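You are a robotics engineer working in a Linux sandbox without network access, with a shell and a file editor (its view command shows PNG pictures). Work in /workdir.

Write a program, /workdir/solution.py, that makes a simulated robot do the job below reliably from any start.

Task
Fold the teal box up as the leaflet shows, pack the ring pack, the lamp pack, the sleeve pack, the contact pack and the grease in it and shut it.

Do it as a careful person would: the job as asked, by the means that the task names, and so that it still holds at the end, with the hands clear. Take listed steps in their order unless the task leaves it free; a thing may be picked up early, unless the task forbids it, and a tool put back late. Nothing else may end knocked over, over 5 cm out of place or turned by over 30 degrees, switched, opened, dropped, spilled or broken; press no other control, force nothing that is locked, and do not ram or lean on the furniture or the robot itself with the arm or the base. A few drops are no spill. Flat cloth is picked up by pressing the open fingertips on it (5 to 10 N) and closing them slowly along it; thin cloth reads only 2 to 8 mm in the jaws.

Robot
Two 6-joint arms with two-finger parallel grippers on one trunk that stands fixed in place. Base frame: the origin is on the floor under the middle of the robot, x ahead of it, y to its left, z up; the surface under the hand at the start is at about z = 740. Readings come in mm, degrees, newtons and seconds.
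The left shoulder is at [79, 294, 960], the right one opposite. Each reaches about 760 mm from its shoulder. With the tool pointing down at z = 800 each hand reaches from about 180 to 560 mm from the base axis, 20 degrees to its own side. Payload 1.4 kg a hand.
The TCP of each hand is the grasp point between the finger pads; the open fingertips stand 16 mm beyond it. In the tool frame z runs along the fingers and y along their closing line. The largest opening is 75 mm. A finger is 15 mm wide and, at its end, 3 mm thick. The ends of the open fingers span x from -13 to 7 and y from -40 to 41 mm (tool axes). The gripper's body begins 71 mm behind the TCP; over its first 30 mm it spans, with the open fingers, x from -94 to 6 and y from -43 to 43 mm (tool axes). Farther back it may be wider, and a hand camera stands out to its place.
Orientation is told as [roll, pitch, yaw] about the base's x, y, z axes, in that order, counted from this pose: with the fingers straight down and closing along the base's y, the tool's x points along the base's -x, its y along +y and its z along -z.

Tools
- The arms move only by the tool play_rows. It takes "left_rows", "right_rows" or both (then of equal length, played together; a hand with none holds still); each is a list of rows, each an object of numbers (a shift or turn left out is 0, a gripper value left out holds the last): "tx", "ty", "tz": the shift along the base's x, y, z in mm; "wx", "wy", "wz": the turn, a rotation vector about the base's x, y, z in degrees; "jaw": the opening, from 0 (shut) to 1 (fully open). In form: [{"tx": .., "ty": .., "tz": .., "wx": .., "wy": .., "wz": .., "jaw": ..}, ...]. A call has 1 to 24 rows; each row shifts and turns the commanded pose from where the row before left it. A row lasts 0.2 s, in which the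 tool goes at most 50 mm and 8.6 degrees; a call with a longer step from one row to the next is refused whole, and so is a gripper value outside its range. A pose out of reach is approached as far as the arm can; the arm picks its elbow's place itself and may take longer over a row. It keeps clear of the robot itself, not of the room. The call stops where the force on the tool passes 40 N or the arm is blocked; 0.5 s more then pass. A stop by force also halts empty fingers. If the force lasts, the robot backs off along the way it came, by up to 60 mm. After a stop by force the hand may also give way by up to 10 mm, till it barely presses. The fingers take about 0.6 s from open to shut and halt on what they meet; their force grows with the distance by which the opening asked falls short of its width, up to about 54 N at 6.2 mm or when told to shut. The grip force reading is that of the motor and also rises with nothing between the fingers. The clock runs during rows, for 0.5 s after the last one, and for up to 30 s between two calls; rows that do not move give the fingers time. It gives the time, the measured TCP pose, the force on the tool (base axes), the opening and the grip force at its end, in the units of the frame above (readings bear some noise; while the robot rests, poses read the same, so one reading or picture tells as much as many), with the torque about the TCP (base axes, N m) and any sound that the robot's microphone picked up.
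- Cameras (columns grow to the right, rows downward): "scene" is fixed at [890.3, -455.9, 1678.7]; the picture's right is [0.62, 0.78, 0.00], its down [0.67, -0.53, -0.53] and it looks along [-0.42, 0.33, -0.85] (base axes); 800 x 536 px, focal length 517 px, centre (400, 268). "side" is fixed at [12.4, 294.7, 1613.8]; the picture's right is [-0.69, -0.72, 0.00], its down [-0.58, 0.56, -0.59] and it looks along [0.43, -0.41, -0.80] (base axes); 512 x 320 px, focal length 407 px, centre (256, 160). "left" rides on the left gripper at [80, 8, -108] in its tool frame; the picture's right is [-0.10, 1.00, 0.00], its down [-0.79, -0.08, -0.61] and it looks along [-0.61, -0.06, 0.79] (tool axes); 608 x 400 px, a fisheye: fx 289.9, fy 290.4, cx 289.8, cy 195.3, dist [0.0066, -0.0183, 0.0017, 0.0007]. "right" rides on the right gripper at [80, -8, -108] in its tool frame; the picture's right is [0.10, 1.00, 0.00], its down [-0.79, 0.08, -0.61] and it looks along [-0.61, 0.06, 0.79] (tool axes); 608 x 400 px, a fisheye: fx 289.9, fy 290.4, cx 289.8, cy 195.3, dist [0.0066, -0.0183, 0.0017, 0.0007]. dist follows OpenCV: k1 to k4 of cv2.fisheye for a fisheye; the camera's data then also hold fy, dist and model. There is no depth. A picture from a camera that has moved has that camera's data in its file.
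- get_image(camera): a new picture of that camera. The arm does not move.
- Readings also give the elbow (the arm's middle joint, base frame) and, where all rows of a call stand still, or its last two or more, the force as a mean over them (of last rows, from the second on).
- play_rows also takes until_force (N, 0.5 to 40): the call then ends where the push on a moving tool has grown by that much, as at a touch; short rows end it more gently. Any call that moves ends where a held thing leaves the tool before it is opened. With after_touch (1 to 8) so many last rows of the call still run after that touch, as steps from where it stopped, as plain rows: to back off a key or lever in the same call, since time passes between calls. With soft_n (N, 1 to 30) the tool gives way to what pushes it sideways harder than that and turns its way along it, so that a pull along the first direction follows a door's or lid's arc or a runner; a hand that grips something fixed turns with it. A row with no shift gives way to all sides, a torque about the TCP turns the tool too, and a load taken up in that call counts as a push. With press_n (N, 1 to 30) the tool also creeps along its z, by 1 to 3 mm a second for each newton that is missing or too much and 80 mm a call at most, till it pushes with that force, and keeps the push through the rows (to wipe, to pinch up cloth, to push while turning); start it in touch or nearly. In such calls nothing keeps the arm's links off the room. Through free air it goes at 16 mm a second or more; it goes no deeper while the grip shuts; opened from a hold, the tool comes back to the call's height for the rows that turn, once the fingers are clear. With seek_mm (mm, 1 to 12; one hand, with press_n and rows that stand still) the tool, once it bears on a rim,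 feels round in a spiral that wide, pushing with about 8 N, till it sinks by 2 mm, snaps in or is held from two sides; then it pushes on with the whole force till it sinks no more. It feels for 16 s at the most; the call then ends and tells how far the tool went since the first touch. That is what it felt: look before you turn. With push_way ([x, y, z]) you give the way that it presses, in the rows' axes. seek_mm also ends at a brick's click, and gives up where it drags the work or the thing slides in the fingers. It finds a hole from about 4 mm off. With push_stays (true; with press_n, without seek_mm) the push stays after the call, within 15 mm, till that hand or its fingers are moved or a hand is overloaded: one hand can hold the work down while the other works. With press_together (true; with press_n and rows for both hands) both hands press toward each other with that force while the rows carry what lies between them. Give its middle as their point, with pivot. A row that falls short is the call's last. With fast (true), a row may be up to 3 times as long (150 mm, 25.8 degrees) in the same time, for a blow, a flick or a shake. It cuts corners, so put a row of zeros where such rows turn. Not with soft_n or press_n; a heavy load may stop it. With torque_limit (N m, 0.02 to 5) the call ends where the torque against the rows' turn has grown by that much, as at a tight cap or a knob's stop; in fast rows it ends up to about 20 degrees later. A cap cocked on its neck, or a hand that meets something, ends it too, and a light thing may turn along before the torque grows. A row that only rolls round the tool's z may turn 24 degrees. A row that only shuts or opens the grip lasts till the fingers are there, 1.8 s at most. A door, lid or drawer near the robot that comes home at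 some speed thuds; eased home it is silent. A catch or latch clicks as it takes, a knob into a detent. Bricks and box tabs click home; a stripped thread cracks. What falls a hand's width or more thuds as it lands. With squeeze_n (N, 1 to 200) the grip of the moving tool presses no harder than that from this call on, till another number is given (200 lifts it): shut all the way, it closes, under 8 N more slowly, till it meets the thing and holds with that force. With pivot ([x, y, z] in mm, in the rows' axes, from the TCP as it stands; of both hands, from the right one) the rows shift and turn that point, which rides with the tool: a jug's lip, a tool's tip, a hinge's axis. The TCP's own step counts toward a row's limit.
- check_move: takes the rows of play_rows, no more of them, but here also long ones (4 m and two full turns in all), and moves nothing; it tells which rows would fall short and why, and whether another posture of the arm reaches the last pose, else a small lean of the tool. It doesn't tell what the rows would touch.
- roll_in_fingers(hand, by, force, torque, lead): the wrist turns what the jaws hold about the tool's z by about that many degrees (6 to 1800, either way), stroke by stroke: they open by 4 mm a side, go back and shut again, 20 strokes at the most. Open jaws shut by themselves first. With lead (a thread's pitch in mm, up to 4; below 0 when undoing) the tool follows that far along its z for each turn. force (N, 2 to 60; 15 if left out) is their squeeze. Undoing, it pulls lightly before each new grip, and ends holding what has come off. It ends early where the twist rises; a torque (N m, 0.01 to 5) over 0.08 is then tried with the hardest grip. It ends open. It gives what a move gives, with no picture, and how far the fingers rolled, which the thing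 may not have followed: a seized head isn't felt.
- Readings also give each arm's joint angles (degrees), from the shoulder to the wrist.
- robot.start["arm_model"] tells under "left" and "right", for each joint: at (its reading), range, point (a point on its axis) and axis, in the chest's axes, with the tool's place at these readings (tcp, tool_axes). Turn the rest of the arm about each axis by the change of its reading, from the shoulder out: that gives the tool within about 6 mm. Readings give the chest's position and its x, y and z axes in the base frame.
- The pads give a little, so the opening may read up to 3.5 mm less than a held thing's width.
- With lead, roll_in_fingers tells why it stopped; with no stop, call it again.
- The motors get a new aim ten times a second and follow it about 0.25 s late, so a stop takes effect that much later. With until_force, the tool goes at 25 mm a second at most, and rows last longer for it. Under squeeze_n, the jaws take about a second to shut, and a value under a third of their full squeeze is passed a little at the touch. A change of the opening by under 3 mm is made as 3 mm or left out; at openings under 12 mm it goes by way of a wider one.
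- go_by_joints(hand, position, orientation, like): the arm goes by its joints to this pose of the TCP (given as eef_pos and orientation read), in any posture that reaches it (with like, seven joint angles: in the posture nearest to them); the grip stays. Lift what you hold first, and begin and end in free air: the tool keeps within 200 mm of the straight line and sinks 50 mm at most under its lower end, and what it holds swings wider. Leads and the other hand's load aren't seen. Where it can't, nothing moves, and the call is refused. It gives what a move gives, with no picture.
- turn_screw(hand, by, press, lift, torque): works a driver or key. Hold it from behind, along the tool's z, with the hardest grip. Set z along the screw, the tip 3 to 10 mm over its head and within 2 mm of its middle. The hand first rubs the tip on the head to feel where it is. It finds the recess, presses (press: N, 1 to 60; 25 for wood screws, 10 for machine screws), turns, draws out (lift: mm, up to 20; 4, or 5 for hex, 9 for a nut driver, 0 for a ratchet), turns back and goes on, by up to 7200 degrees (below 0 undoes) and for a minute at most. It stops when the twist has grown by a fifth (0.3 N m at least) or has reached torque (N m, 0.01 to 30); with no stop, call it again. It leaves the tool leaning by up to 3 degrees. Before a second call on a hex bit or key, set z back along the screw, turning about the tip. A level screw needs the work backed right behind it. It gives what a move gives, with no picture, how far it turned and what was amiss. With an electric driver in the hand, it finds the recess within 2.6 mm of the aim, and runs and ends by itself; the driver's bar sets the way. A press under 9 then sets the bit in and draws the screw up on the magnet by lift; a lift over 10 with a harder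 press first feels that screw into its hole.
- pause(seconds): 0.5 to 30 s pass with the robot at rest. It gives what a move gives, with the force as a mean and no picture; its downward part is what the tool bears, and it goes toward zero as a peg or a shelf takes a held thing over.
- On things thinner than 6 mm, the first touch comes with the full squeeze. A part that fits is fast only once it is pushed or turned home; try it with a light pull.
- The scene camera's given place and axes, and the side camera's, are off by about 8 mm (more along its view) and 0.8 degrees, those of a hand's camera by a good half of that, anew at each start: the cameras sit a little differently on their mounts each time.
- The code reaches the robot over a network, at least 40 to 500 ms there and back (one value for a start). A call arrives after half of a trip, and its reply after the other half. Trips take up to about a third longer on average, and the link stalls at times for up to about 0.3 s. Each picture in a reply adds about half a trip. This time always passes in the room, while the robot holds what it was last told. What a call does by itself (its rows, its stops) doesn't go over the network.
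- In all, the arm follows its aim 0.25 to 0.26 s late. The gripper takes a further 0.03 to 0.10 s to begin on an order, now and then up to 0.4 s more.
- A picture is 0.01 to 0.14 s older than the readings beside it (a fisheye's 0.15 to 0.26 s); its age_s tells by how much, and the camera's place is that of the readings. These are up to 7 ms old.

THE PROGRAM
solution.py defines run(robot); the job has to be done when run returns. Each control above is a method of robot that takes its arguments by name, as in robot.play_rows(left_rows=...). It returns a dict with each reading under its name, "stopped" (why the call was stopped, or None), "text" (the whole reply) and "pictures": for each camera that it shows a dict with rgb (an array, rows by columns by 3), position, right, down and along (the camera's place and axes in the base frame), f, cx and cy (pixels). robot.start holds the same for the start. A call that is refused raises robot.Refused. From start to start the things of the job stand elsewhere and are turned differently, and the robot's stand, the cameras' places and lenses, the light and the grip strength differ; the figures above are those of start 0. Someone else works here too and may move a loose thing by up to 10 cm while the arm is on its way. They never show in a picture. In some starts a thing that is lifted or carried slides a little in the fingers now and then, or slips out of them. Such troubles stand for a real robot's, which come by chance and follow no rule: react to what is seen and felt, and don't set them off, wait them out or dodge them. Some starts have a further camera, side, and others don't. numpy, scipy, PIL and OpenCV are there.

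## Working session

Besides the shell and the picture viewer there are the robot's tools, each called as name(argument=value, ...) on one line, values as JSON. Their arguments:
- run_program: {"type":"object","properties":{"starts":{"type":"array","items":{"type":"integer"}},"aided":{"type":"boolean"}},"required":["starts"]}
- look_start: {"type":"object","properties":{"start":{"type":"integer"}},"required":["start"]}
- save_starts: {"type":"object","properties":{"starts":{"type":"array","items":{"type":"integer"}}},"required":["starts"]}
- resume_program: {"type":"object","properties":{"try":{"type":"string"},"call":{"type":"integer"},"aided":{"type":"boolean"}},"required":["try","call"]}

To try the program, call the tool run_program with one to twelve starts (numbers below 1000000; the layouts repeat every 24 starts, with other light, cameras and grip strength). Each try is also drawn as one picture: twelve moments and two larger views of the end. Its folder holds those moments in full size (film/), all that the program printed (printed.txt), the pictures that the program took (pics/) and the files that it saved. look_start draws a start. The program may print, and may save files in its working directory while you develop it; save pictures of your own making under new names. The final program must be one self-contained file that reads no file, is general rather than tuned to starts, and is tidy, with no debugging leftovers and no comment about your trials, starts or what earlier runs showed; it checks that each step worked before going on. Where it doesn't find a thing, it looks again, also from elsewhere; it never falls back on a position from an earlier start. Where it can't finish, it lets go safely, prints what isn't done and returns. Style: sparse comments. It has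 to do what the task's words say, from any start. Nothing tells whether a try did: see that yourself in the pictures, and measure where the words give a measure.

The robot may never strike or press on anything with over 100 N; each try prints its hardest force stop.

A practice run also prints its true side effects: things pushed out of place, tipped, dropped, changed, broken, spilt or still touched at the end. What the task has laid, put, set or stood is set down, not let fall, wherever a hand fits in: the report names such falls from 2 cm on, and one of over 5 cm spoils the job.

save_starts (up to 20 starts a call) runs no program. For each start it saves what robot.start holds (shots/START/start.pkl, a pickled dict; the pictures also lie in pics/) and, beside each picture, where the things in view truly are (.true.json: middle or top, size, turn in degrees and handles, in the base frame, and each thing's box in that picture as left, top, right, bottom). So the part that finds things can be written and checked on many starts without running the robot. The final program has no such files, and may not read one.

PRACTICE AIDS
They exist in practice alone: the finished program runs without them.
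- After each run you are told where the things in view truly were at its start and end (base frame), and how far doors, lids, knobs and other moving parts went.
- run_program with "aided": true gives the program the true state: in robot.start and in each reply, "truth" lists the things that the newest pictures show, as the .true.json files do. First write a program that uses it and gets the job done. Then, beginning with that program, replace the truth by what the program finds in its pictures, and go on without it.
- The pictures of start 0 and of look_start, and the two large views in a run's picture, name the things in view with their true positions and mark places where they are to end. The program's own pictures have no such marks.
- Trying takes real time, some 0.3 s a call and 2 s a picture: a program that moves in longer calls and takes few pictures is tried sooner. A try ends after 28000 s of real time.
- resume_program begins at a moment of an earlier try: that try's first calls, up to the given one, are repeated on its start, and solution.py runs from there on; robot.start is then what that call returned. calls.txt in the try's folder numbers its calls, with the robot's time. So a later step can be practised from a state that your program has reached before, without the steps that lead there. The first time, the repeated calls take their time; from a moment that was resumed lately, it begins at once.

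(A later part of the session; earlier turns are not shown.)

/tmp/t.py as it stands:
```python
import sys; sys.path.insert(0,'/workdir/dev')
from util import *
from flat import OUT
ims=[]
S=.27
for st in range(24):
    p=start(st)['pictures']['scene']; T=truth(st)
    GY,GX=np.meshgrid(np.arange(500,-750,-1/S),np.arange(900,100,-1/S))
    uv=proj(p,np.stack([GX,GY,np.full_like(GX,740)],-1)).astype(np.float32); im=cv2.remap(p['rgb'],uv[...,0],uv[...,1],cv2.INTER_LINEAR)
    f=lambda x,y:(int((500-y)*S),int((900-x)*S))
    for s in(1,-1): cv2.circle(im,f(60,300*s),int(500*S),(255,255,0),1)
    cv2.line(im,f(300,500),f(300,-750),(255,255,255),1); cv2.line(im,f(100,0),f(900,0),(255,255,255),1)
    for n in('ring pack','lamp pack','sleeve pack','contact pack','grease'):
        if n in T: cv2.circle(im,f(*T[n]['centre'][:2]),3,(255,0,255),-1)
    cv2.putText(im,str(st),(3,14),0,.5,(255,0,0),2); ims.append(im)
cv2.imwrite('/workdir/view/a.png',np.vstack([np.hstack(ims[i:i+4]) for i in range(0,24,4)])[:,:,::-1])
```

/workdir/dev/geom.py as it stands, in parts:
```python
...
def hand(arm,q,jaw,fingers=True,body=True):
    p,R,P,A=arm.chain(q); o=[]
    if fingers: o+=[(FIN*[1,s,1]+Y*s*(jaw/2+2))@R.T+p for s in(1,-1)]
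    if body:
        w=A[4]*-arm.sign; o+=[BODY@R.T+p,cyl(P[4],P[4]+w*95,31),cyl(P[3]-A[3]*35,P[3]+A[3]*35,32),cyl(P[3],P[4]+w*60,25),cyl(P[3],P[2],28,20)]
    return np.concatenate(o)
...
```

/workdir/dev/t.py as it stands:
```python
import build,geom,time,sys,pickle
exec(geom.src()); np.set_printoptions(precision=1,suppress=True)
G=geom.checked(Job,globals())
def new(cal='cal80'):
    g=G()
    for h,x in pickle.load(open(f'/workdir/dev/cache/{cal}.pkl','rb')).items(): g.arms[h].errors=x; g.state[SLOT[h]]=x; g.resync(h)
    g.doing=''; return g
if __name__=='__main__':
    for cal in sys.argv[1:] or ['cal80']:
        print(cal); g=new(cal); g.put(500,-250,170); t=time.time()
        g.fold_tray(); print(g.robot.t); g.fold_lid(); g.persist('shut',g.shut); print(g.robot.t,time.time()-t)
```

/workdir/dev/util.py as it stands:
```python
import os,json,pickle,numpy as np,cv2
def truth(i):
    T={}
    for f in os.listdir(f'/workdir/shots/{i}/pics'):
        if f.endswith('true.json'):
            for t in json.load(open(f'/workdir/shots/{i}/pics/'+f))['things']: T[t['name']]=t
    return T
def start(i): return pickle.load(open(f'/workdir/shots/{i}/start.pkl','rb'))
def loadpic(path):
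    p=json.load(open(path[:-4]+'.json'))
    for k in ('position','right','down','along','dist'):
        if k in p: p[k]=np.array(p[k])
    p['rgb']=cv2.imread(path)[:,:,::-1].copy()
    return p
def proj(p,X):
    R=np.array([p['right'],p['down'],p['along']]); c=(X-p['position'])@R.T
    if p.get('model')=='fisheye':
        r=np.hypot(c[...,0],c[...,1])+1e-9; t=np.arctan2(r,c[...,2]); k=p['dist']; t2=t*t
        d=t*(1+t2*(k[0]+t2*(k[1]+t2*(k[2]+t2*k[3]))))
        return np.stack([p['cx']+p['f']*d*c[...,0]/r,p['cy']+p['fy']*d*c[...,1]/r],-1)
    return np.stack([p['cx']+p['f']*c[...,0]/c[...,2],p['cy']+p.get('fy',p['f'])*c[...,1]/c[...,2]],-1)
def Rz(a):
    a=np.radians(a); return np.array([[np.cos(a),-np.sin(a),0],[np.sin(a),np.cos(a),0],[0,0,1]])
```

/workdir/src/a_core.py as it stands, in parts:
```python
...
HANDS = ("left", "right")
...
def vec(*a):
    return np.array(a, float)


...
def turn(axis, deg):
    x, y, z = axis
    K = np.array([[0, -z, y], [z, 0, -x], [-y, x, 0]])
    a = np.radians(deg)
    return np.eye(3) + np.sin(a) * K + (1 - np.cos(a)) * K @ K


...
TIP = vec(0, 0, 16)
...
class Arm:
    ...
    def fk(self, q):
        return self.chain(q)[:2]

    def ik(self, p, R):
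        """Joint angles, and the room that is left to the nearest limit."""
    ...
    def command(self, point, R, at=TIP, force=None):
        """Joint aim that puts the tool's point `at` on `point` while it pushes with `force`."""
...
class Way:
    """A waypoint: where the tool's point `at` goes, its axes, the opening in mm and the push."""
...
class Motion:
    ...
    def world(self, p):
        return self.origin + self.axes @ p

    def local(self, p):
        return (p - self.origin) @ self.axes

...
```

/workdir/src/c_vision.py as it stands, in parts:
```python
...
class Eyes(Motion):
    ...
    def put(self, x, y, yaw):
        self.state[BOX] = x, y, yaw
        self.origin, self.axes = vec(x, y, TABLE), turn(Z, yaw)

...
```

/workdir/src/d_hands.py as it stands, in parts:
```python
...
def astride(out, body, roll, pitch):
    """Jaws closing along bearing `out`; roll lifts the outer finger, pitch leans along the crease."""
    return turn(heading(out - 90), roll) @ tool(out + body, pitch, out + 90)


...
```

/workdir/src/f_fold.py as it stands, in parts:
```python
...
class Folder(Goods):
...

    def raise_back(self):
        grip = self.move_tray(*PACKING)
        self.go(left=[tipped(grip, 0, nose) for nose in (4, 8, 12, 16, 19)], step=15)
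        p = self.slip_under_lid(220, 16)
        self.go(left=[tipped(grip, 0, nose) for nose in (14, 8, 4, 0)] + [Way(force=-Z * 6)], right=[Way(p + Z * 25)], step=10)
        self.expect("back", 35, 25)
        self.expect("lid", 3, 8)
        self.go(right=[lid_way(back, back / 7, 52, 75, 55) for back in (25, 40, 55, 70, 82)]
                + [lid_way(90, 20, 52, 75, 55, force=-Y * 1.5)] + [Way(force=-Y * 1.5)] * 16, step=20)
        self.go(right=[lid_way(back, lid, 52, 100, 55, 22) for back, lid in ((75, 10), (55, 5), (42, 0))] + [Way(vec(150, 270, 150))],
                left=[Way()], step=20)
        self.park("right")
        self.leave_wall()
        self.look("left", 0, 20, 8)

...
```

```bash
cd /workdir; sed -n '/== 17/,/== 18/p' runs/075_start14/out.txt | cut -c1-170; sed -n '/== 21/,$p' runs/075_start12/out.txt | cut -c1-170
```

```text
== 17 packing the ring pack after #290 real 41
#291 look t=564 l[24 -103 175] e[0 5 0] F[0 3 1] o40/0 | Lid=3
 fit left ok 166/3 e[-2. -0.8 0.2] 
#293 fetch t=568 l[-286 61 64] e[4 2 -1] F[7 -6 1] o0/41 | B=39 Lw=98
#294 fetch t=573 l[-234 0 19] e[4 3 -91] F[-1 1 2] o0/41 | ri=606,81,750
#295 fetch t=575 l[-235 -1 104] e[2 3 -6] F[1 -1 0] o0/41 | 
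#296 hunt t=579 l[-166 -82 172] e[2 3 -3] F[0 0 -1] o75/0 | 
  find ring pack (array([604.,  82.,  -4.]), array([-2,  1,  0]))
#298 take_up t=581 l[-233 -2 89] e[1 -1 -1] F[-5 6 1] o75/0 | 
#299 take_up t=582 l[-231 1 40] e[3 1 2] F[1 0 0] o75/0 | 
  find ring pack (array([601.,  83.,  -5.]), array([-5,  2, -1]))
#301 take_up t=583 l[-228 -3 27] e[4 -1 -3] F[-2 2 -1] o75/0 | 
#302 take_up t=585 l[-234 1 13] e[-2 3 6] F[2 -3 3] o75/0 | 
#303 take_up t=588 l[-234 1 11] e[-2 3 4] F[-5 7 -1] o48/16 | ri=605,78,750
#304 carry_to t=590 l[-231 3 47] e[4 2 -6] F[7 -9 -1] o48/16 | ri=604,77,786t1
#305 carry_to t=590 l[-208 -1 42] e[6 3 -7] F[3 -4 0] o48/16 | ri=582,70,780t1
#306 carry_to t=591 l[-210 1 36] e[4 4 -1] F[2 -2 0] o48/16 | ri=584,67,776t1
#307 carry_to t=593 l[-214 -3 13] e[0 1 4] F[-2 3 0] o48/15 | ri=586,71,752
#308 carry_to t=595 l[-216 -3 100] e[-2 -1 -8] F[3 -3 -1] o57/0 | ri=585,72,750
#309 look t=597 l[24 -106 173] e[1 2 -2] F[-1 2 0] o57/0 | 
 fit left ok 173/3 e[-2.5 -1.5 0.1] 
#311 take_up t=599 l[-211 -4 91] e[4 -1 1] F[8 -10 1] o75/0 | 
#312 take_up t=601 l[-214 0 42] e[1 3 4] F[0 0 2] o75/0 | 
  find ring pack (array([582.,  75., -18.]), array([-3,  3, -1]))
#314 take_up t=602 l[-211 -1 34] e[2 4 4] F[-5 7 -1] o75/0 | 
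#315 take_up t=603 l[-212 -5 8] e[0 0 1] F[-4 6 1] o75/0 | 
#316 take_up t=607 l[-212 -5 5] e[1 0 -2] F[-6 8 1] o48/16 | ri=586,72,750
#317 carry_to t=608 l[-209 -4 84] e[3 1 -7] F[2 -4 1] o48/16 | ri=584,70,830t1
#318 carry_to t=610 l[-48 47 83] e[0 5 -7] F[3 -7 -2] o48/16 | ri=463,-53,826t8
#319 carry_to t=612 l[-49 48 32] e[-1 6 -2] F[-1 4 0] o46/16 | 402,-30,207 B=36 LBe=84 ri=464,-55,778t19
#320 carry_to t=613 l[-46 42 16] e[2 0 10] F[-1 1 3] o46/16 | ri=460,-51,762t17
#321 carry_to t=615 l[-44 40 105] e[2 -2 -5] F[0 -3 -2] o57/0 | ri=461,-53,753
#322 pack t=617 l[-23 -17 175] e[0 7 -3] F[-1 2 0] o75/0 | 
  find ring pack (array([461., -54., 120.]), array([ 0, -1,  1]))
== 18 packing the grease after #323 real 43
== 21 packing the lamp pack after #358 real 48
#359 look t=658 l[23 -108 175] e[1 0 0] F[0 0 0] o75/0 | 
 fit left ok 224/0 e[-1.7 -0.3 0.6] Flap:80/64
#361 take_up t=661 l[-383 -92 86] e[0 0 -4] F[10 -7 0] o75/0 | 
#362 take_up t=662 l[-383 -92 38] e[0 0 0] F[0 0 1] o75/0 | 
  find lamp pack (array([677., 242.,  31.]), array([-12,  -2,  -6]))
#364 take_up t=663 l[-369 -102 17] e[3 -4 -13] F[-6 3 -2] o75/0 | 
#365 take_up t=665 l[-377 -95 20] e[-5 3 13] F[6 -6 1] o75/0 | 
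#366 take_up t=670 l[-378 -94 19] e[-5 4 12] F[-1 0 1] o0/0 | la=690,242,751
#367 take_up t=672 l[-374 -98 84] e[-2 0 -6] F[-5 5 -2] o75/0 | la=687,267,751
#368 hunt t=674 l[-287 -159 170] e[-2 1 -5] F[0 1 0] o75/0 | 
  find lamp pack (array([680., 268.,  35.]), array([-7,  1,  0]))
#370 take_up t=676 l[-388 -121 92] e[0 -2 2] F[10 -8 -1] o75/0 | 
#371 take_up t=678 l[-387 -120 42] e[1 -1 4] F[1 -1 1] o75/0 | 
  find lamp pack (array([675., 263.,  32.]), array([-12,  -4,  -3]))
#373 take_up t=678 l[-381 -118 33] e[0 -1 3] F[-2 3 1] o75/0 | 
#374 take_up t=680 l[-380 -117 6] e[1 0 -1] F[1 -1 1] o75/0 | 
#375 take_up t=684 l[-380 -117 4] e[1 0 -3] F[6 -6 0] o40/16 | la=686,269,751
#376 carry_to t=686 l[-378 -121 38] e[2 -4 -8] F[5 -3 0] o40/17 | la=681,269,785t1
#377 carry_to t=687 l[-281 -106 34] e[-1 -3 -8] F[3 -3 -1] o40/16 | la=606,204,776t15
#378 carry_to t=688 l[-281 -103 29] e[0 -1 -1] F[2 -2 -2] o40/16 | la=607,202,771t14
#379 carry_to t=691 l[-285 -98 9] e[-5 4 7] F[7 -6 2] o39/16 | la=615,200,755t7
#380 carry_to t=694 l[-286 -101 96] e[-1 -3 -8] F[3 -4 -3] o49/0 | la=614,200,751
#381 look t=696 l[20 -106 171] e[-2 2 -4] F[-1 0 0] o49/0 | 
 fit left ok 203/3 e[-2.8 -0.7 -0.1] 
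#383 take_up t=699 l[-285 -104 89] e[0 -3 -1] F[2 -2 0] o75/0 | 
#384 take_up t=700 l[-286 -102 39] e[-1 -1 1] F[-2 0 0] o75/0 | 
  find lamp pack (array([607., 199.,  -8.]), array([-7, -1, -1]))
#386 take_up t=701 l[-289 -100 28] e[1 -2 -2] F[6 -4 0] o75/0 | 
#387 take_up t=703 l[-293 -97 12] e[-3 2 5] F[0 1 1] o75/0 | 
#388 take_up t=707 l[-293 -96 10] e[-3 3 3] F[-7 6 1] o39/16 | la=615,199,751
#389 carry_to t=709 l[-293 -98 88] e[0 -2 -8] F[8 -8 -2] o39/16 | la=613,199,830t1
#390 carry_to t=711 l[1 -30 89] e[0 -2 -6] F[-3 7 -1] o39/16 | la=387,-4,824t9
#391 carry_to t=712 l[1 -29 38] e[0 -1 -1] F[1 -1 -1] o39/16 | la=388,-4,774t8
#392 carry_to t=714 l[1 -23 20] e[0 5 8] F[0 -2 4] o39/16 | gr=383,-84,753 la=393,-9,756t4
#393 carry_to t=716 l[1 -25 108] e[0 -3 -6] F[0 -1 -3] o49/0 | gr=383,-84,754 la=393,-9,754
#394 pack t=718 l[23 -95 175] e[0 1 -3] F[0 4 0] o75/0 | 
  find lamp pack (array([393., -13., 120.]), array([ 0, -4, -1]))
== 22 shutting the lid after #395 real 51
#396 look t=719 l[25 -107 171] e[2 0 -4] F[0 -4 -3] o75/0 | 
 fit left ok 216/0 e[-2.1 -0. 0.4] Flap:82/64
#398 shut t=721 l[9 -126 117] e[-1 -1 -3] F[-1 3 0] o70/0 | 
#399 shut t=724 l[10 -89 46] e[0 -1 0] F[1 -2 1] o70/0 | 
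#400 slip_under_lid t=726 r[125 247 146] e[1 0 1] F[0 2 1] o0/41 | 
#401 slip_under_lid t=729 r[65 229 26] e[3 -1 1] F[2 -2 3] o0/41 | 
#402 shut t=732 r[35 135 173] e[0 4 0] F[-5 6 0] o0/42 | 414,-27,215 Lid=6 ri=480,-35,753 gr=400,-86,754 sl=445,26,753 co=351,-37,752 la=402,-10,754
#403 shut t=734 l[9 -85 48] e[-1 3 2] F[-1 -1 1] o70/0 r[12 52 181] e[-3 8 4] F[3 0 1] o0/41 | 414,-26,214 Lid=20 ri=480,-36,753 gr=399,-86,754 co=350,-36,752
#404 shut t=735 r[9 10 144] e[-3 2 7] F[7 -2 0] o0/41 | 413,-27,214 Rw=85 Lid=45 gr=398,-86,754
#405 shut t=737 l[11 -128 71] e[1 -3 -5] F[-1 -1 -4] o70/0 | 413,-26,214 
#406 shut t=738 r[11 -2 116] e[-1 0 4] F[5 -1 1] o0/41 | Rw=87 Lid=59
#407 shut t=739 r[13 -1 98] e[1 -1 3] F[1 -1 4] o0/42 | Lid=68
#408 shut t=740 r[13 -1 94] e[1 -1 3] F[-1 0 4] o0/42 | Lid=70
#409 shut t=741 l[10 -94 73] e[0 -4 -4] F[1 -2 1] o70/0 | Flap=67
#410 shut t=743 l[10 -78 67] e[0 -10 -10] F[0 -4 -1] o70/0 | Flap=90
#411 shut t=744 l[10 -69 65] e[0 -13 -12] F[1 -5 -2] o70/1 | Flap=100
#412 shut t=745 r[14 -5 68] e[2 2 -3] F[-1 1 3] o0/41 | 414,-29,213 Rw=88 Lid=86 Flap=93 ri=481,-40,753 gr=398,-89,754 sl=448,23,753 co=351,-38,752 la=403,-12,754
#413 shut t=747 l[8 -140 97] e[-2 0 -3] F[-1 4 -1] o70/0 | 415,-30,212 B=89 ri=482,-41,753 gr=399,-90,754 sl=449,21,753 co=352,-38,752 la=404,-13,754
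#414 shut t=748 r[15 -4 54] e[3 5 -2] F[2 1 8] o0/41 | R=90 B=90 Lid=93 Flap=88
#415 shut t=753 r[16 -4 54] e[4 5 -2] F[-1 1 12] o0/41 | 
#416 shut t=756 r[19 -3 160] e[2 0 -4] F[5 -1 -2] o0/41 | Flap=87 ri=481,-41,753
#417 park t=758 r[197 203 189] e[1 0 -1] F[-4 2 0] o0/41 | 
#418 look t=760 l[21 -70 173] e[0 -2 -2] F[-1 -2 -1] o70/0 | 
 fit left ok 259/0 e[-4.9 -1.6 -0.2] 
#420 park t=762 l[-109 -324 187] e[-3 0 -3] F[-2 3 0] o70/0 r[209 186 189] e[0 0 -1] F[0 0 0] o0/41 | RBe=91 B=88
DONE real 54.01475423971812
```

```bash
cd /workdir; for d in runs/075_*; do echo -n "$(basename $d): "; sed -n '/== 10 /,$p' $d/out.txt | grep "fit" | sed 's/.* e\[\([^]]*\)\].*/\1/' | awk '{e=sqrt($1*$1+$2*$2); s+=e; if(e>m)m=e; if($3*$3>y)y=$3*$3; n++} END{printf "n=%d mean %.1f max %.1f yaw %.1f\n", n, s/n, m, sqrt(y)}'; sed -n '/== 2 /,$p' $d/out.txt | grep "fit\|==" | sed 's/^== \([0-9]*\).*/ [\1]:0\/0/' | grep -o "[][A-Za-z0-9]*:-\?[0-9]*/-\?[0-9]*" | sed 's/:0\/0//' | tr '\n' ' ' | sed 's/\(\[[0-9]*\] \)*\(\[[0-9]*\]\)/\2/g'; echo; done
```

```text
075_start10: n=23 mean 2.0 max 4.7 yaw 1.2
[4] RBe:0/-11 [5] RFe:4/-4 [9] RFe:51/74 [12] RBe:47/64 [13] RBe:48/64 RBe:53/64 [16] Rw:101/81 [22] Lid:86/93 
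075_start12: n=27 mean 2.9 max 5.2 yaw 1.9
[4] R:74/85 RBe:0/-9 [9] RFe:56/74 [10] T:42/74 RFe:81/90 I:49/105 [11] RBe:57/65 Rw:71/61 [12] RBe:53/65 Rw:71/61 [13] RBe:45/65 RBe:54/65 [16] Rw:97/82 [18] Flap:83/64 [19] Flap:81/64 [20] Flap:80/64 [21] Flap:80/64 [22] Flap:82/64 
075_start14: n=24 mean 2.0 max 4.7 yaw 1.6
[4] RBe:0/-9 [9] RFe:48/74 [12] RBe:47/65 Rw:71/61 [13] RBe:44/65 RBe:52/65 [14] Rw:71/61 [16] Rw:100/91 [22] Lid:86/94 
075_start15: n=26 mean 3.2 max 5.4 yaw 0.9
[4] R:73/86 RBe:0/-8 [9] RFe:55/73 RBe:56/65 [10] T:47/76 I:46/104 RBe:77/65 RBe:76/65 [12] Rw:69/61 [13] RBe:32/65 RBe:51/65 [16] Rw:101/82 [22] Flap:74/66 Lid:86/94 
075_start2: n=23 mean 4.3 max 6.0 yaw 1.7
[4] RBe:0/-11 [9] RFe:54/72 [11] RBe:58/66 Rw:75/61 [12] RBe:51/66 Rw:71/61 RBe:54/66 [13] RBe:49/66 RBe:53/66 [16] Rw:101/82 [21] Flap:84/65 [22] Lid:86/94 
075_start32: n=23 mean 1.9 max 5.6 yaw 1.4
[4] RBe:-1/-9 R:75/85 [9] RBe:57/64 RFe:55/74 [12] RBe:53/64 Rw:69/62 [13] RBe:41/64 RBe:52/64 F:82/90 [15] T:72/79 [18] Flap:82/65 [19] Flap:81/65 [20] Flap:80/65 [21] Flap:81/65 [22] Flap:80/65 Lid:85/93 
```

```bash
cd /workdir; for s in 2 10 12 14 15 32; do sed -n '/== 14/,$p' runs/075_start$s/out.txt | grep "^#" | awk '{n=$1" "$2; o=""; for(i=3;i<=NF;i++) if($i ~ /^(LBe|Rw|B)=/) o=o" "$i; if(o!="") printf "%s%s; ", n, o}' | sed 's/raise_back/rb/g; s/slip_under_lid/slip/g'; echo; echo; done | cut -c1-900
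```

```text
#233 sweep B=0 LBe=172; #234 sweep LBe=94; #255 lay Rw=65; #256 lay Rw=109; #257 lay Rw=116; #258 lay Rw=146; #259 lay Rw=150; #260 lay Rw=172; #261 lay Rw=98; #275 slip Rw=81; #277 rb Rw=82; #294 carry_to B=39; #295 carry_to B=37 LBe=86; #296 carry_to B=33 LBe=85; #368 shut Rw=85; #370 shut Rw=87; #376 shut Rw=88; #377 shut B=88; #378 shut B=89; #384 park B=88; 

#241 sweep B=-1 LBe=172; #242 sweep LBe=93; #244 sweep B=0; #263 lay Rw=64; #264 lay Rw=107; #265 lay Rw=114; #266 lay Rw=118; #267 lay Rw=149; #268 lay Rw=172; #269 lay Rw=98; #283 slip Rw=78; #284 slip B=-3; #285 rb Rw=81; #302 carry_to B=39; #376 shut Rw=84; #378 shut Rw=87; #379 shut B=91; #381 shut B=90; #383 shut B=89; #384 shut Rw=88 B=87; #386 shut B=89; #392 park B=88; 

#247 sweep B=-2 LBe=172; #248 sweep B=-1 LBe=93; #250 sweep B=0; #268 lay Rw=63; #269 lay Rw=107; #270 lay Rw=113; #271 lay Rw=116; #272 lay Rw=147; #273 lay Rw=152; #274 lay Rw=172; #275 lay Rw=99; #289 slip Rw=79; #290 slip B=-4; #291 rb Rw=82; #308 carry_to B=37; #309 carry_to LBe=90; #404 shut Rw=85; #406 shut Rw=87; #412 shut Rw=88; #413 shut B=89; #414 shut B=90; #420 park B=88; 

#239 sweep B=-2; #240 sweep B=-1 LBe=172; #241 sweep LBe=93; #243 sweep B=0; #245 set_back_ears B=-1; #249 hold B=0; #261 lay Rw=64; #262 lay Rw=105; #263 lay Rw=115; #264 lay Rw=143; #265 lay Rw=148; #266 lay Rw=172; #267 lay Rw=98; #281 slip Rw=91; #282 slip B=-3; #293 fetch B=39; #319 carry_to B=36 LBe=84; #408 park B=88; 

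#281 sweep LBe=172; #282 sweep LBe=94; #284 sweep B=0; #302 lay Rw=63; #303 lay Rw=108; #304 lay Rw=116; #305 lay Rw=145; #306 lay Rw=172; #307 lay Rw=98; #321 slip Rw=78; #322 slip B=-3; #323 rb Rw=82; #340 carry_to B=38; #414 shut Rw=85; #416 shut Rw=87; #422 shut Rw=88; #423 shut B=87; #424 shut B=88; 

#214 sweep LBe=172; #215 sweep LBe=94; #217 sweep B=0; #235 lay Rw=65; #236 lay Rw=109; #237 lay Rw=113; #238 lay Rw=117; #239 lay Rw=147; #240 lay Rw=154; #241 lay Rw=172; #242 lay Rw=99; #252 slide LBe=93; #256 slip Rw=80; #258 rb Rw=82; #268 take_up B=39; #275 carry_to LBe=94; #276 carry_to B=37 LBe=84; #346 slip B=36; #349 shut Rw=85; #351 shut Rw=87; #352 shut B=90; #357 shut Rw=88 B=87; #359 shut B=89; 
```

```bash
cd /workdir; ls runs/075_start14 runs/075_start14/film; python3 - <<'E'
import cv2,glob
fs=[sorted(glob.glob(f'runs/075_start{s}/film/*'))for s in (14,32)]
print(fs[0][-4:])
E
```

```text
runs/075_start14:
calls.txt
film
film.png
map.pkl
out.txt
pics
pics.pkl
printed.txt
solution.py
states.pkl

runs/075_start14/film:
00_0s.png
01_24s.png
02_66s.png
03_92s.png
04_139s.png
05_175s.png
06_244s.png
07_311s.png
08_430s.png
09_535s.png
10_695s.png
11_755s.png
['runs/075_start14/film/08_430s.png', 'runs/075_start14/film/09_535s.png', 'runs/075_start14/film/10_695s.png', 'runs/075_start14/film/11_755s.png']
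```

```bash
cd /workdir; python3 - <<'E'
import cv2,glob,numpy as np
ims=[]
for s in (14,32,2):
    im=cv2.imread(f'runs/075_start{s}/film.png'); print(im.shape)
    ims.append(im[600:])
cv2.imwrite('view/ends.png',np.vstack(ims))
E
```

```text
(1000, 1280, 3)
(1000, 1280, 3)
(1000, 1280, 3)
```

View /workdir/view/ends.png

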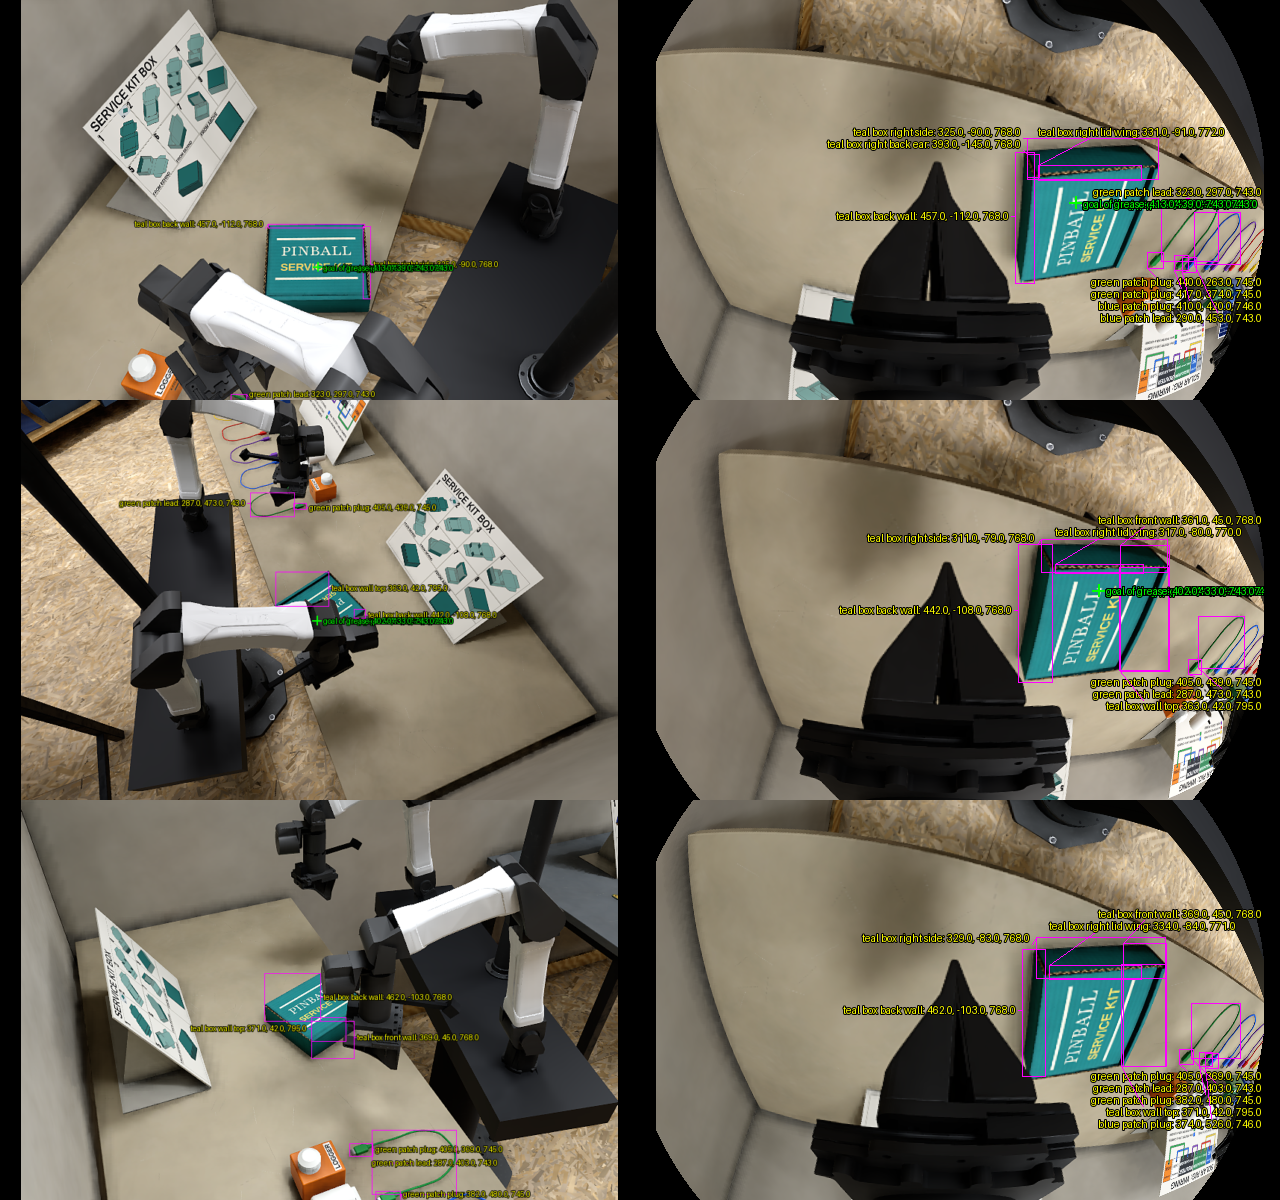

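```bash
cd /workdir; cat dev/geom.py | cut -c1-260; python3 - <<'E'
import re,glob,numpy as np
for d in sorted(glob.glob('runs/075_*')):
    last={};box=None
    for l in open(d+'/out.txt'):
        if l.startswith('== 22'): break
        if '|' in l:
            t=l.split('|')[1]
            m=re.match(r' (\d+),(-?\d+),(\d+)',t)
            if m: box=[float(x) for x in m.groups()]
            for k,v in re.findall(r'(\w+)=(\S+)',t): last[k]=v
    a=np.radians(box[2]); R=np.array([[np.cos(a),-np.sin(a)],[np.sin(a),np.cos(a)]])
    print(d[-7:],' '.join(f"{k}{((np.array([float(x) for x in last[k].split(',')[:2]])-box[:2])@R).round().astype(int)}" for k in ('ri','gr','sl','co','la')))
E
sed -n '/== 16/,/== 17/p' runs/075_start32/out.txt | cut -c1-170
```

```text
"""offline clearance check: fake robot + point models"""
import numpy as np, build
from scipy.spatial import cKDTree
ns={}; exec(build.source('a'),ns); Arm=ns['Arm']; turn=ns['turn']; X,Y,Z=np.eye(3); from flat import OUT
from scipy.spatial.transform import Rotation as Rot
def boxpts(lo,hi,d=10):
    g=np.stack(np.meshgrid(*[np.linspace(a,b,max(2,int((b-a)/d)+2)) for a,b in zip(lo,hi)]),-1).reshape(-1,3)
    return g[((g==lo)|(g==hi)).any(1)]
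def cyl(a,b,r,d=12):
    u=(b-a)/np.linalg.norm(b-a); v=np.cross(u,[.3,.5,.81]); v/=np.linalg.norm(v); w=np.cross(u,v); t=np.linspace(0,2*np.pi,int(6.3*r/d)+3)
    ring=np.outer(np.cos(t),v)+np.outer(np.sin(t),w)
    return np.concatenate([c+ring*r for c in np.linspace(a,b,int(np.linalg.norm(b-a)/d)+2)]+[c+ring*r/2 for c in (a,b)])
FIN=np.array([(x,y,z) for z in np.linspace(16,-71,16) for x in np.linspace(-np.interp(-z,(-16,31,44,52),(8,45,62,92)),7,int(3+(16-z)/8)) for y in (0,min(26,(16-z)*.36))])
BODY=np.concatenate([boxpts((-94,-43,-101),(6,43,-71)),cyl(np.array([-44,0,-101.]),np.array([-44,0,-200.]),31),boxpts((60,-26,-130),(102,26,-90)),cyl(np.array([-15,0,-140.]),np.array([80,0,-112.]),8)])
def hand(arm,q,jaw,fingers=True,body=True):
    p,R,P,A=arm.chain(q); o=[]
    if fingers: o+=[(FIN*[1,s,1]+Y*s*(jaw/2+2))@R.T+p for s in(1,-1)]
    if body:
        w=A[4]*-arm.sign; o+=[BODY@R.T+p,cyl(P[4],P[4]+w*95,31),cyl(P[3]-A[3]*35,P[3]+A[3]*35,32),cyl(P[3],P[4]+w*60,25),cyl(P[3],P[2],28,20)]
    return np.concatenate(o)
PAN={ # parent, hinge point, outward, polygon
'base':(None,None,None,[(-100,-85),(100,-85),(100,85),(-100,85)]),
'F':('base',(0,-86.8),(0,-1),[(-102,-87),(102,-87),(102,-139),(-102,-139)]),'T':('F',(0,-139.7),(0,-1),[(-98,-140),(98,-140),(98,-146),(-98,-146)]),
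'I':('T',(0,-146.5),(0,-1),[(-98,-147),(98,-147),(96,-199),(-96,-199)]),'B':('base',(0,86.4),(0,1),[(-102,87),(102,87),(102,139),(-102,139)]),
'Lid':('B',(0,139.2),(0,1),[(-97,140),(97,140),(97,303),(-97,303)]),'Flap':('Lid',(0,303),(0,1),[(-92,303),(92,303),(81,350),(-81,350)])}
for n,s in(('R',1),('L',-1)):
    PAN[n]=('base',(101.5*s,0),(s,0),[(101.5*s,-84),(155*s,-84),(155*s,84),(101.5*s,84)])
    PAN[n+'w']=('Lid',(97.1*s,0),(s,0),[(97*s,146),(122*s,162),(143*s,198),(143*s,281),(97*s,297)])
    for e,t in(('Fe',-1),('Be',1)): PAN[n+e]=(n,(0,83*t),(0,t),[(105*s,83*t),(105*s,143.5*t),(143*s,143.5*t),(153.5*s,123*t),(153.5*s,83*t)])
def fill(poly):
    import cv2; P=np.array(poly,np.float32); g=np.stack(np.meshgrid(np.arange(P[:,0].min(),P[:,0].max(),6),np.arange(P[:,1].min(),P[:,1].max(),6)),-1).reshape(-1,2)
    g=[p for p in g if cv2.pointPolygonTest(P,tuple(map(float,p)),False)>0]+[p for a,b in zip(P,np.roll(P,1,0)) for p in np.linspace(a,b,int(np.linalg.norm(a-b)/4)+2)]
    return np.c_[np.array(g),np.full(len(g),1.5)]
PTS={n:fill(v[3]) for n,v in PAN.items()}
def panels(ang):
    out={}
    for n in PAN:
        P=PTS[n]; m=n
        while PAN[m][0]:
            par,h,u,_=PAN[m]; h=np.array([*h,1.5]); P=(P-h)@turn(np.cross([*u,0],Z),ang.get(m,0)).T+h; m=par
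        out[n]=P
    return out
class Fake:
    def __init__(s):
        s.arms={h:Arm(h) for h in('left','right')}; s.pose={'left':(np.array([330,200,980.]),ns['tool'](0)),'right':(np.array([320,-200,970.]),ns['tool'](0))}; s.jaw={h:75 for h in s.arms}; s.t=0; s.start=s.reply(); s.trace=[]
    def reply(s):
        r=dict(stopped=None,text='',time=s.t)
        for h,(p,R) in s.pose.items(): r.update({h+'_eef_pos':p,h+'_orientation':Rot.from_matrix(R@ns['tool'](0).T).as_euler('xyz',degrees=True),h+'_opening':s.jaw[h],h+'_finger_force':0,h+'_ft_force':np.zeros(3)})
        return r
    def pause(s,seconds): s.t+=seconds; s.trace=[]; return s.reply()
    def play_rows(s,**k):
        s.trace=[]; n=len(k.get('left_rows') or k.get('right_rows')); s.t+=n*.2+.9
        for i in range(n):
            for h in s.arms:
                if h+'_rows' in k:
                    r=k[h+'_rows'][i]; v=np.array([r.get(a,0) for a in('tx','ty','tz','wx','wy','wz')],float); p,R=s.pose[h]
                    assert np.linalg.norm(v[:3])<=50 and np.linalg.norm(v[3:])<=8.6,v
                    s.pose[h]=p+v[:3],ns['rotvec'](v[3:])@R; s.jaw[h]=r.get('jaw',s.jaw[h]/75)*75
            s.trace.append((dict(s.pose),dict(s.jaw)))
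        return s.reply()
def checked(Base,N):
    """prints per step: least ik room, hand-hand gap, gap of hand bodies to the raised panels"""
    import sys
    class G(Base):
        loud=False
        def __init__(s): super().__init__(Fake()); s.worst={}; s.edge=(-.21,275); s.packed=set(); s.crk=0
        def where(s):
            f=sys._getframe(2)
            while f.f_code.co_name in build.SKIP: f=f.f_back
            return f.f_code.co_name,f
        def opening(s,h): return dict(crack=60,lock_front=9).get(s.where()[0],2)
        def view(s,h): return None
        def urge(s,h,way,u,extra=0,*a): s.go(**{h:[way]},step=10); return 0
        def fit(s,*a,**k): return True
        def lock_front(s): super().lock_front(); s.clicks=2; s.angles.update(front=90)
        def call(s,name,**a):
            r=super().call(name,**a); tr=s.robot.trace; hs=[h for h in s.arms if h+'_rows' in a]
            if not tr: return r
            room=gap=bb=999; who=why=''; fn,f=s.where(); ang={build.SH[n]:v for n,v in s.angles.items() if n!='base'}
            P=panels(ang); names=[n for n in P if P[n][:,2].max()>8 and fn not in('bend','shut','raise_back','slip_under_lid','twist')]
            for pose,jaw in tr[::-2]:
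                ik={}
                for h in s.arms:
                    m=s.arms[h]; ik[h]=m.ik(*pose[h])
                    if h in hs and ik[h][1]<room: room=ik[h][1]; why=h[0]+'-'+WHY[int(np.argmin(m.why))]
                C={h:hand(s.arms[h],ik[h][0],jaw[h]) for h in ik}; gap=min(gap,cKDTree(C['left']).query(C['right'][::2],distance_upper_bound=80)[0].min())
                for h in hs:
                    m=s.arms[h]; B=s.local(hand(m,ik[h][0]+m.errors[:6]+m.sag(ik[h][0]),jaw[h],False)+m.shift(m.errors)); t=cKDTree(B)
                    for n,d in [('table',B[:,2].min())]+[(n,t.query(P[n],distance_upper_bound=40)[0].min()) for n in names]:
                        if d<bb: bb,who=d,h[0]+n
            if room<s.lim[0] or gap<s.lim[1] or bb<s.lim[2]: print(f"  {s.doing}/{fn}:{f.f_lineno} "+(f"room {room:.0f}{why} " if room<s.lim[0] else '')+(f"gap {gap:.0f} " if gap<s.lim[1] else '')+(f"body {bb:.0f} {who}" if bb<s.lim[2] else ''))
            return r
        lim=(3,14,6)
    return G
WHY='span j4 j5 j6 j3 cam plate wrist J4 wall'.split()
def src(): return build.source().replace("room = min((510 - span)","self.why = ((510 - span)").replace("        return vec(self.sign * bearing(out)","        room = min(self.why)\n        return vec(self.sign * bearing(out)")
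start10 ri[-46  43] gr[45 42] sl[-53 -28] co[ 58 -32] la[  0 -25]
start12 ri[-50  45] gr[45 40] sl[-57 -26] co[ 57 -28] la[  0 -21]
start14 ri[-43  48] gr[50 40] sl[-53 -24] co[ 59 -29] la[ -1 -25]
start15 ri[-50  42] gr[44 41] sl[-60 -28] co[ 55 -24] la[ -2 -32]
_start2 ri[-48  46] gr[43 45] sl[-59 -26] co[ 54 -26] la[ -2 -24]
start32 ri[-44  42] gr[45 40] sl[-58 -30] co[ 57 -27] la[ -1 -25]
== 16 raising the back wall after #246 real 35
#247 look t=494 l[50 -111 172] e[-1 0 -3] F[-3 1 0] o0/42 | 
 fit left ok 230/8 e[5.5 -1.2 -1.1] 
#249 take_wall t=496 l[44 -85 106] e[2 -2 2] F[-2 0 0] o44/0 | 
#250 take_wall t=497 l[25 -82 29] e[0 1 3] F[2 -1 2] o44/0 | 
#251 take_wall t=499 l[26 -83 28] e[1 0 2] F[1 0 2] o9/56 | 441,-45,187 I=101
#252 slide t=501 l[95 -90 28] e[-4 1 2] F[-3 4 2] o9/54 | 396,-29,206 LBe=93
#253 look t=503 r[72 154 174] e[2 -3 -1] F[2 0 0] o0/41 | 
 fit right ok 283/3 e[0.8 -1.6 0.6] 
#255 raise_back t=505 l[22 -94 29] e[-1 1 3] F[-1 2 2] o9/56 | 392,-24,207 t18 z769 I=102
#256 slip_under_lid t=507 r[124 236 133] e[-1 -1 -3] F[-1 2 0] o0/42 | 391,-25,206 t18 z769 Rw=80
#257 slip_under_lid t=510 r[62 220 17] e[0 0 1] F[2 0 4] o0/42 | 
#258 raise_back t=512 l[18 -80 28] e[-5 6 2] F[-3 5 6] o9/54 r[64 219 34] e[2 -1 -7] F[-1 2 -3] o0/42 | 403,-30,208 t2 z745 Rw=82 Lid=11 I=101
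#259 raise_back t=518 r[45 79 131] e[-10 14 4] F[2 5 2] o0/42 | 403,-27,209 t1 z743 Lid=10
#260 raise_back t=519 r[45 79 131] e[-10 14 4] F[1 5 1] o0/42 | 
#261 raise_back t=523 l[20 -86 28] e[-4 0 2] F[-1 -1 1] o9/55 r[149 269 147] e[-1 -1 -3] F[-1 -4 -1] o0/42 | 398,-25,207 Flap=65
#262 park t=526 r[180 211 189] e[0 0 -1] F[0 0 -3] o0/42 | 397,-25,207 
#263 leave_wall t=528 l[16 -85 110] e[-4 2 -3] F[0 5 -1] o40/0 | I=100
#264 look t=531 l[20 -48 176] e[-3 0 1] F[0 -1 0] o40/0 | 
 fit left ok 121/0 e[-0. -1.7 0.2] 
== 17 packing the ring pack after #265 real 39
```

```bash
cd /workdir/dev; cat > t2.py <<'E'
from t import *
from scipy.spatial import cKDTree
import pickle
for no in (12,15,2):
    d=pickle.loads(pickle.load(open(f'/workdir/runs/075_start{no}/states.pkl','rb'))[10])
    g=new()
    for h in HANDS: g.arms[h].errors=d['arms'][h]['errors']
    g.put(439,-204,189)
    def cloud(h,w,jaw):
        m=g.arms[h]; q=m.command(g.world(w.point),g.axes@w.R,TIP,None if w.force is None else g.axes@w.force); return geom.hand(m,q,jaw),m.ik(*m.fk(q))[1]
    L=cloud('left',Way(vec(30,-83,8),astride(270,-90,-4,-24),force=-Z*2),9)[0]; T=cKDTree(L)
    def show(name,P):
        o=[]
        for p,pitch in P:
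            R=turn(Y,-2)@astride(0,-90,0,pitch); C,room=cloud('right',Way(vec(*p),R),35); dd,i=T.query(C); k=dd.argmin(); o.append(f"{dd[k]:.0f}@{g.local(C[k]).round().astype(int)}r{room:.0f}")
        print(no,name,' '.join(o))
    show('old',[((101,35,29),-20),((101,45,67),-20),((101,52,90),-20),((101,60,115),-20)])
    show('new',[((101,58,40),-20),((101,66,68),-22),((101,100,110),-22)])
    show('new2',[((101,55,40),-28),((101,66,68),-30),((101,85,110),-30)])
E
python3 t2.py
```

```text
12 old 13@[ 53 -18 167]r23 1@[ 62 -13 192]r21 1@[ 51  -4 186]r19 2@[ 54   6 198]r18
12 new 13@[ 53   5 178]r18 7@[ 53  13 194]r15 31@[ 52  37 205]r8
12 new2 19@[ 53  23 184]r13 20@[ 51  23 180]r9 31@[ 52  37 213]r5
15 old 18@[ 75 -28 120]r28 5@[ 49   3 191]r26 3@[ 50   2 193]r24 5@[ 59   1 222]r23
15 new 21@[ 48  10 174]r23 17@[ 48  17 190]r20 40@[ 49  40 202]r14
15 new2 30@[ 57  26 180]r18 29@[ 49  27 183]r14 39@[ 48  39 209]r10
2 old 17@[ 48 -20 164]r22 4@[ 49 -15 188]r20 2@[ 48 -14 191]r19 2@[ 48  -6 216]r17
2 new 17@[ 48   3 175]r17 15@[ 48  10 191]r15 37@[ 49  32 204]r8
2 new2 26@[ 47  16 175]r12 26@[ 47  16 174]r9 37@[ 48  31 212]r5
```

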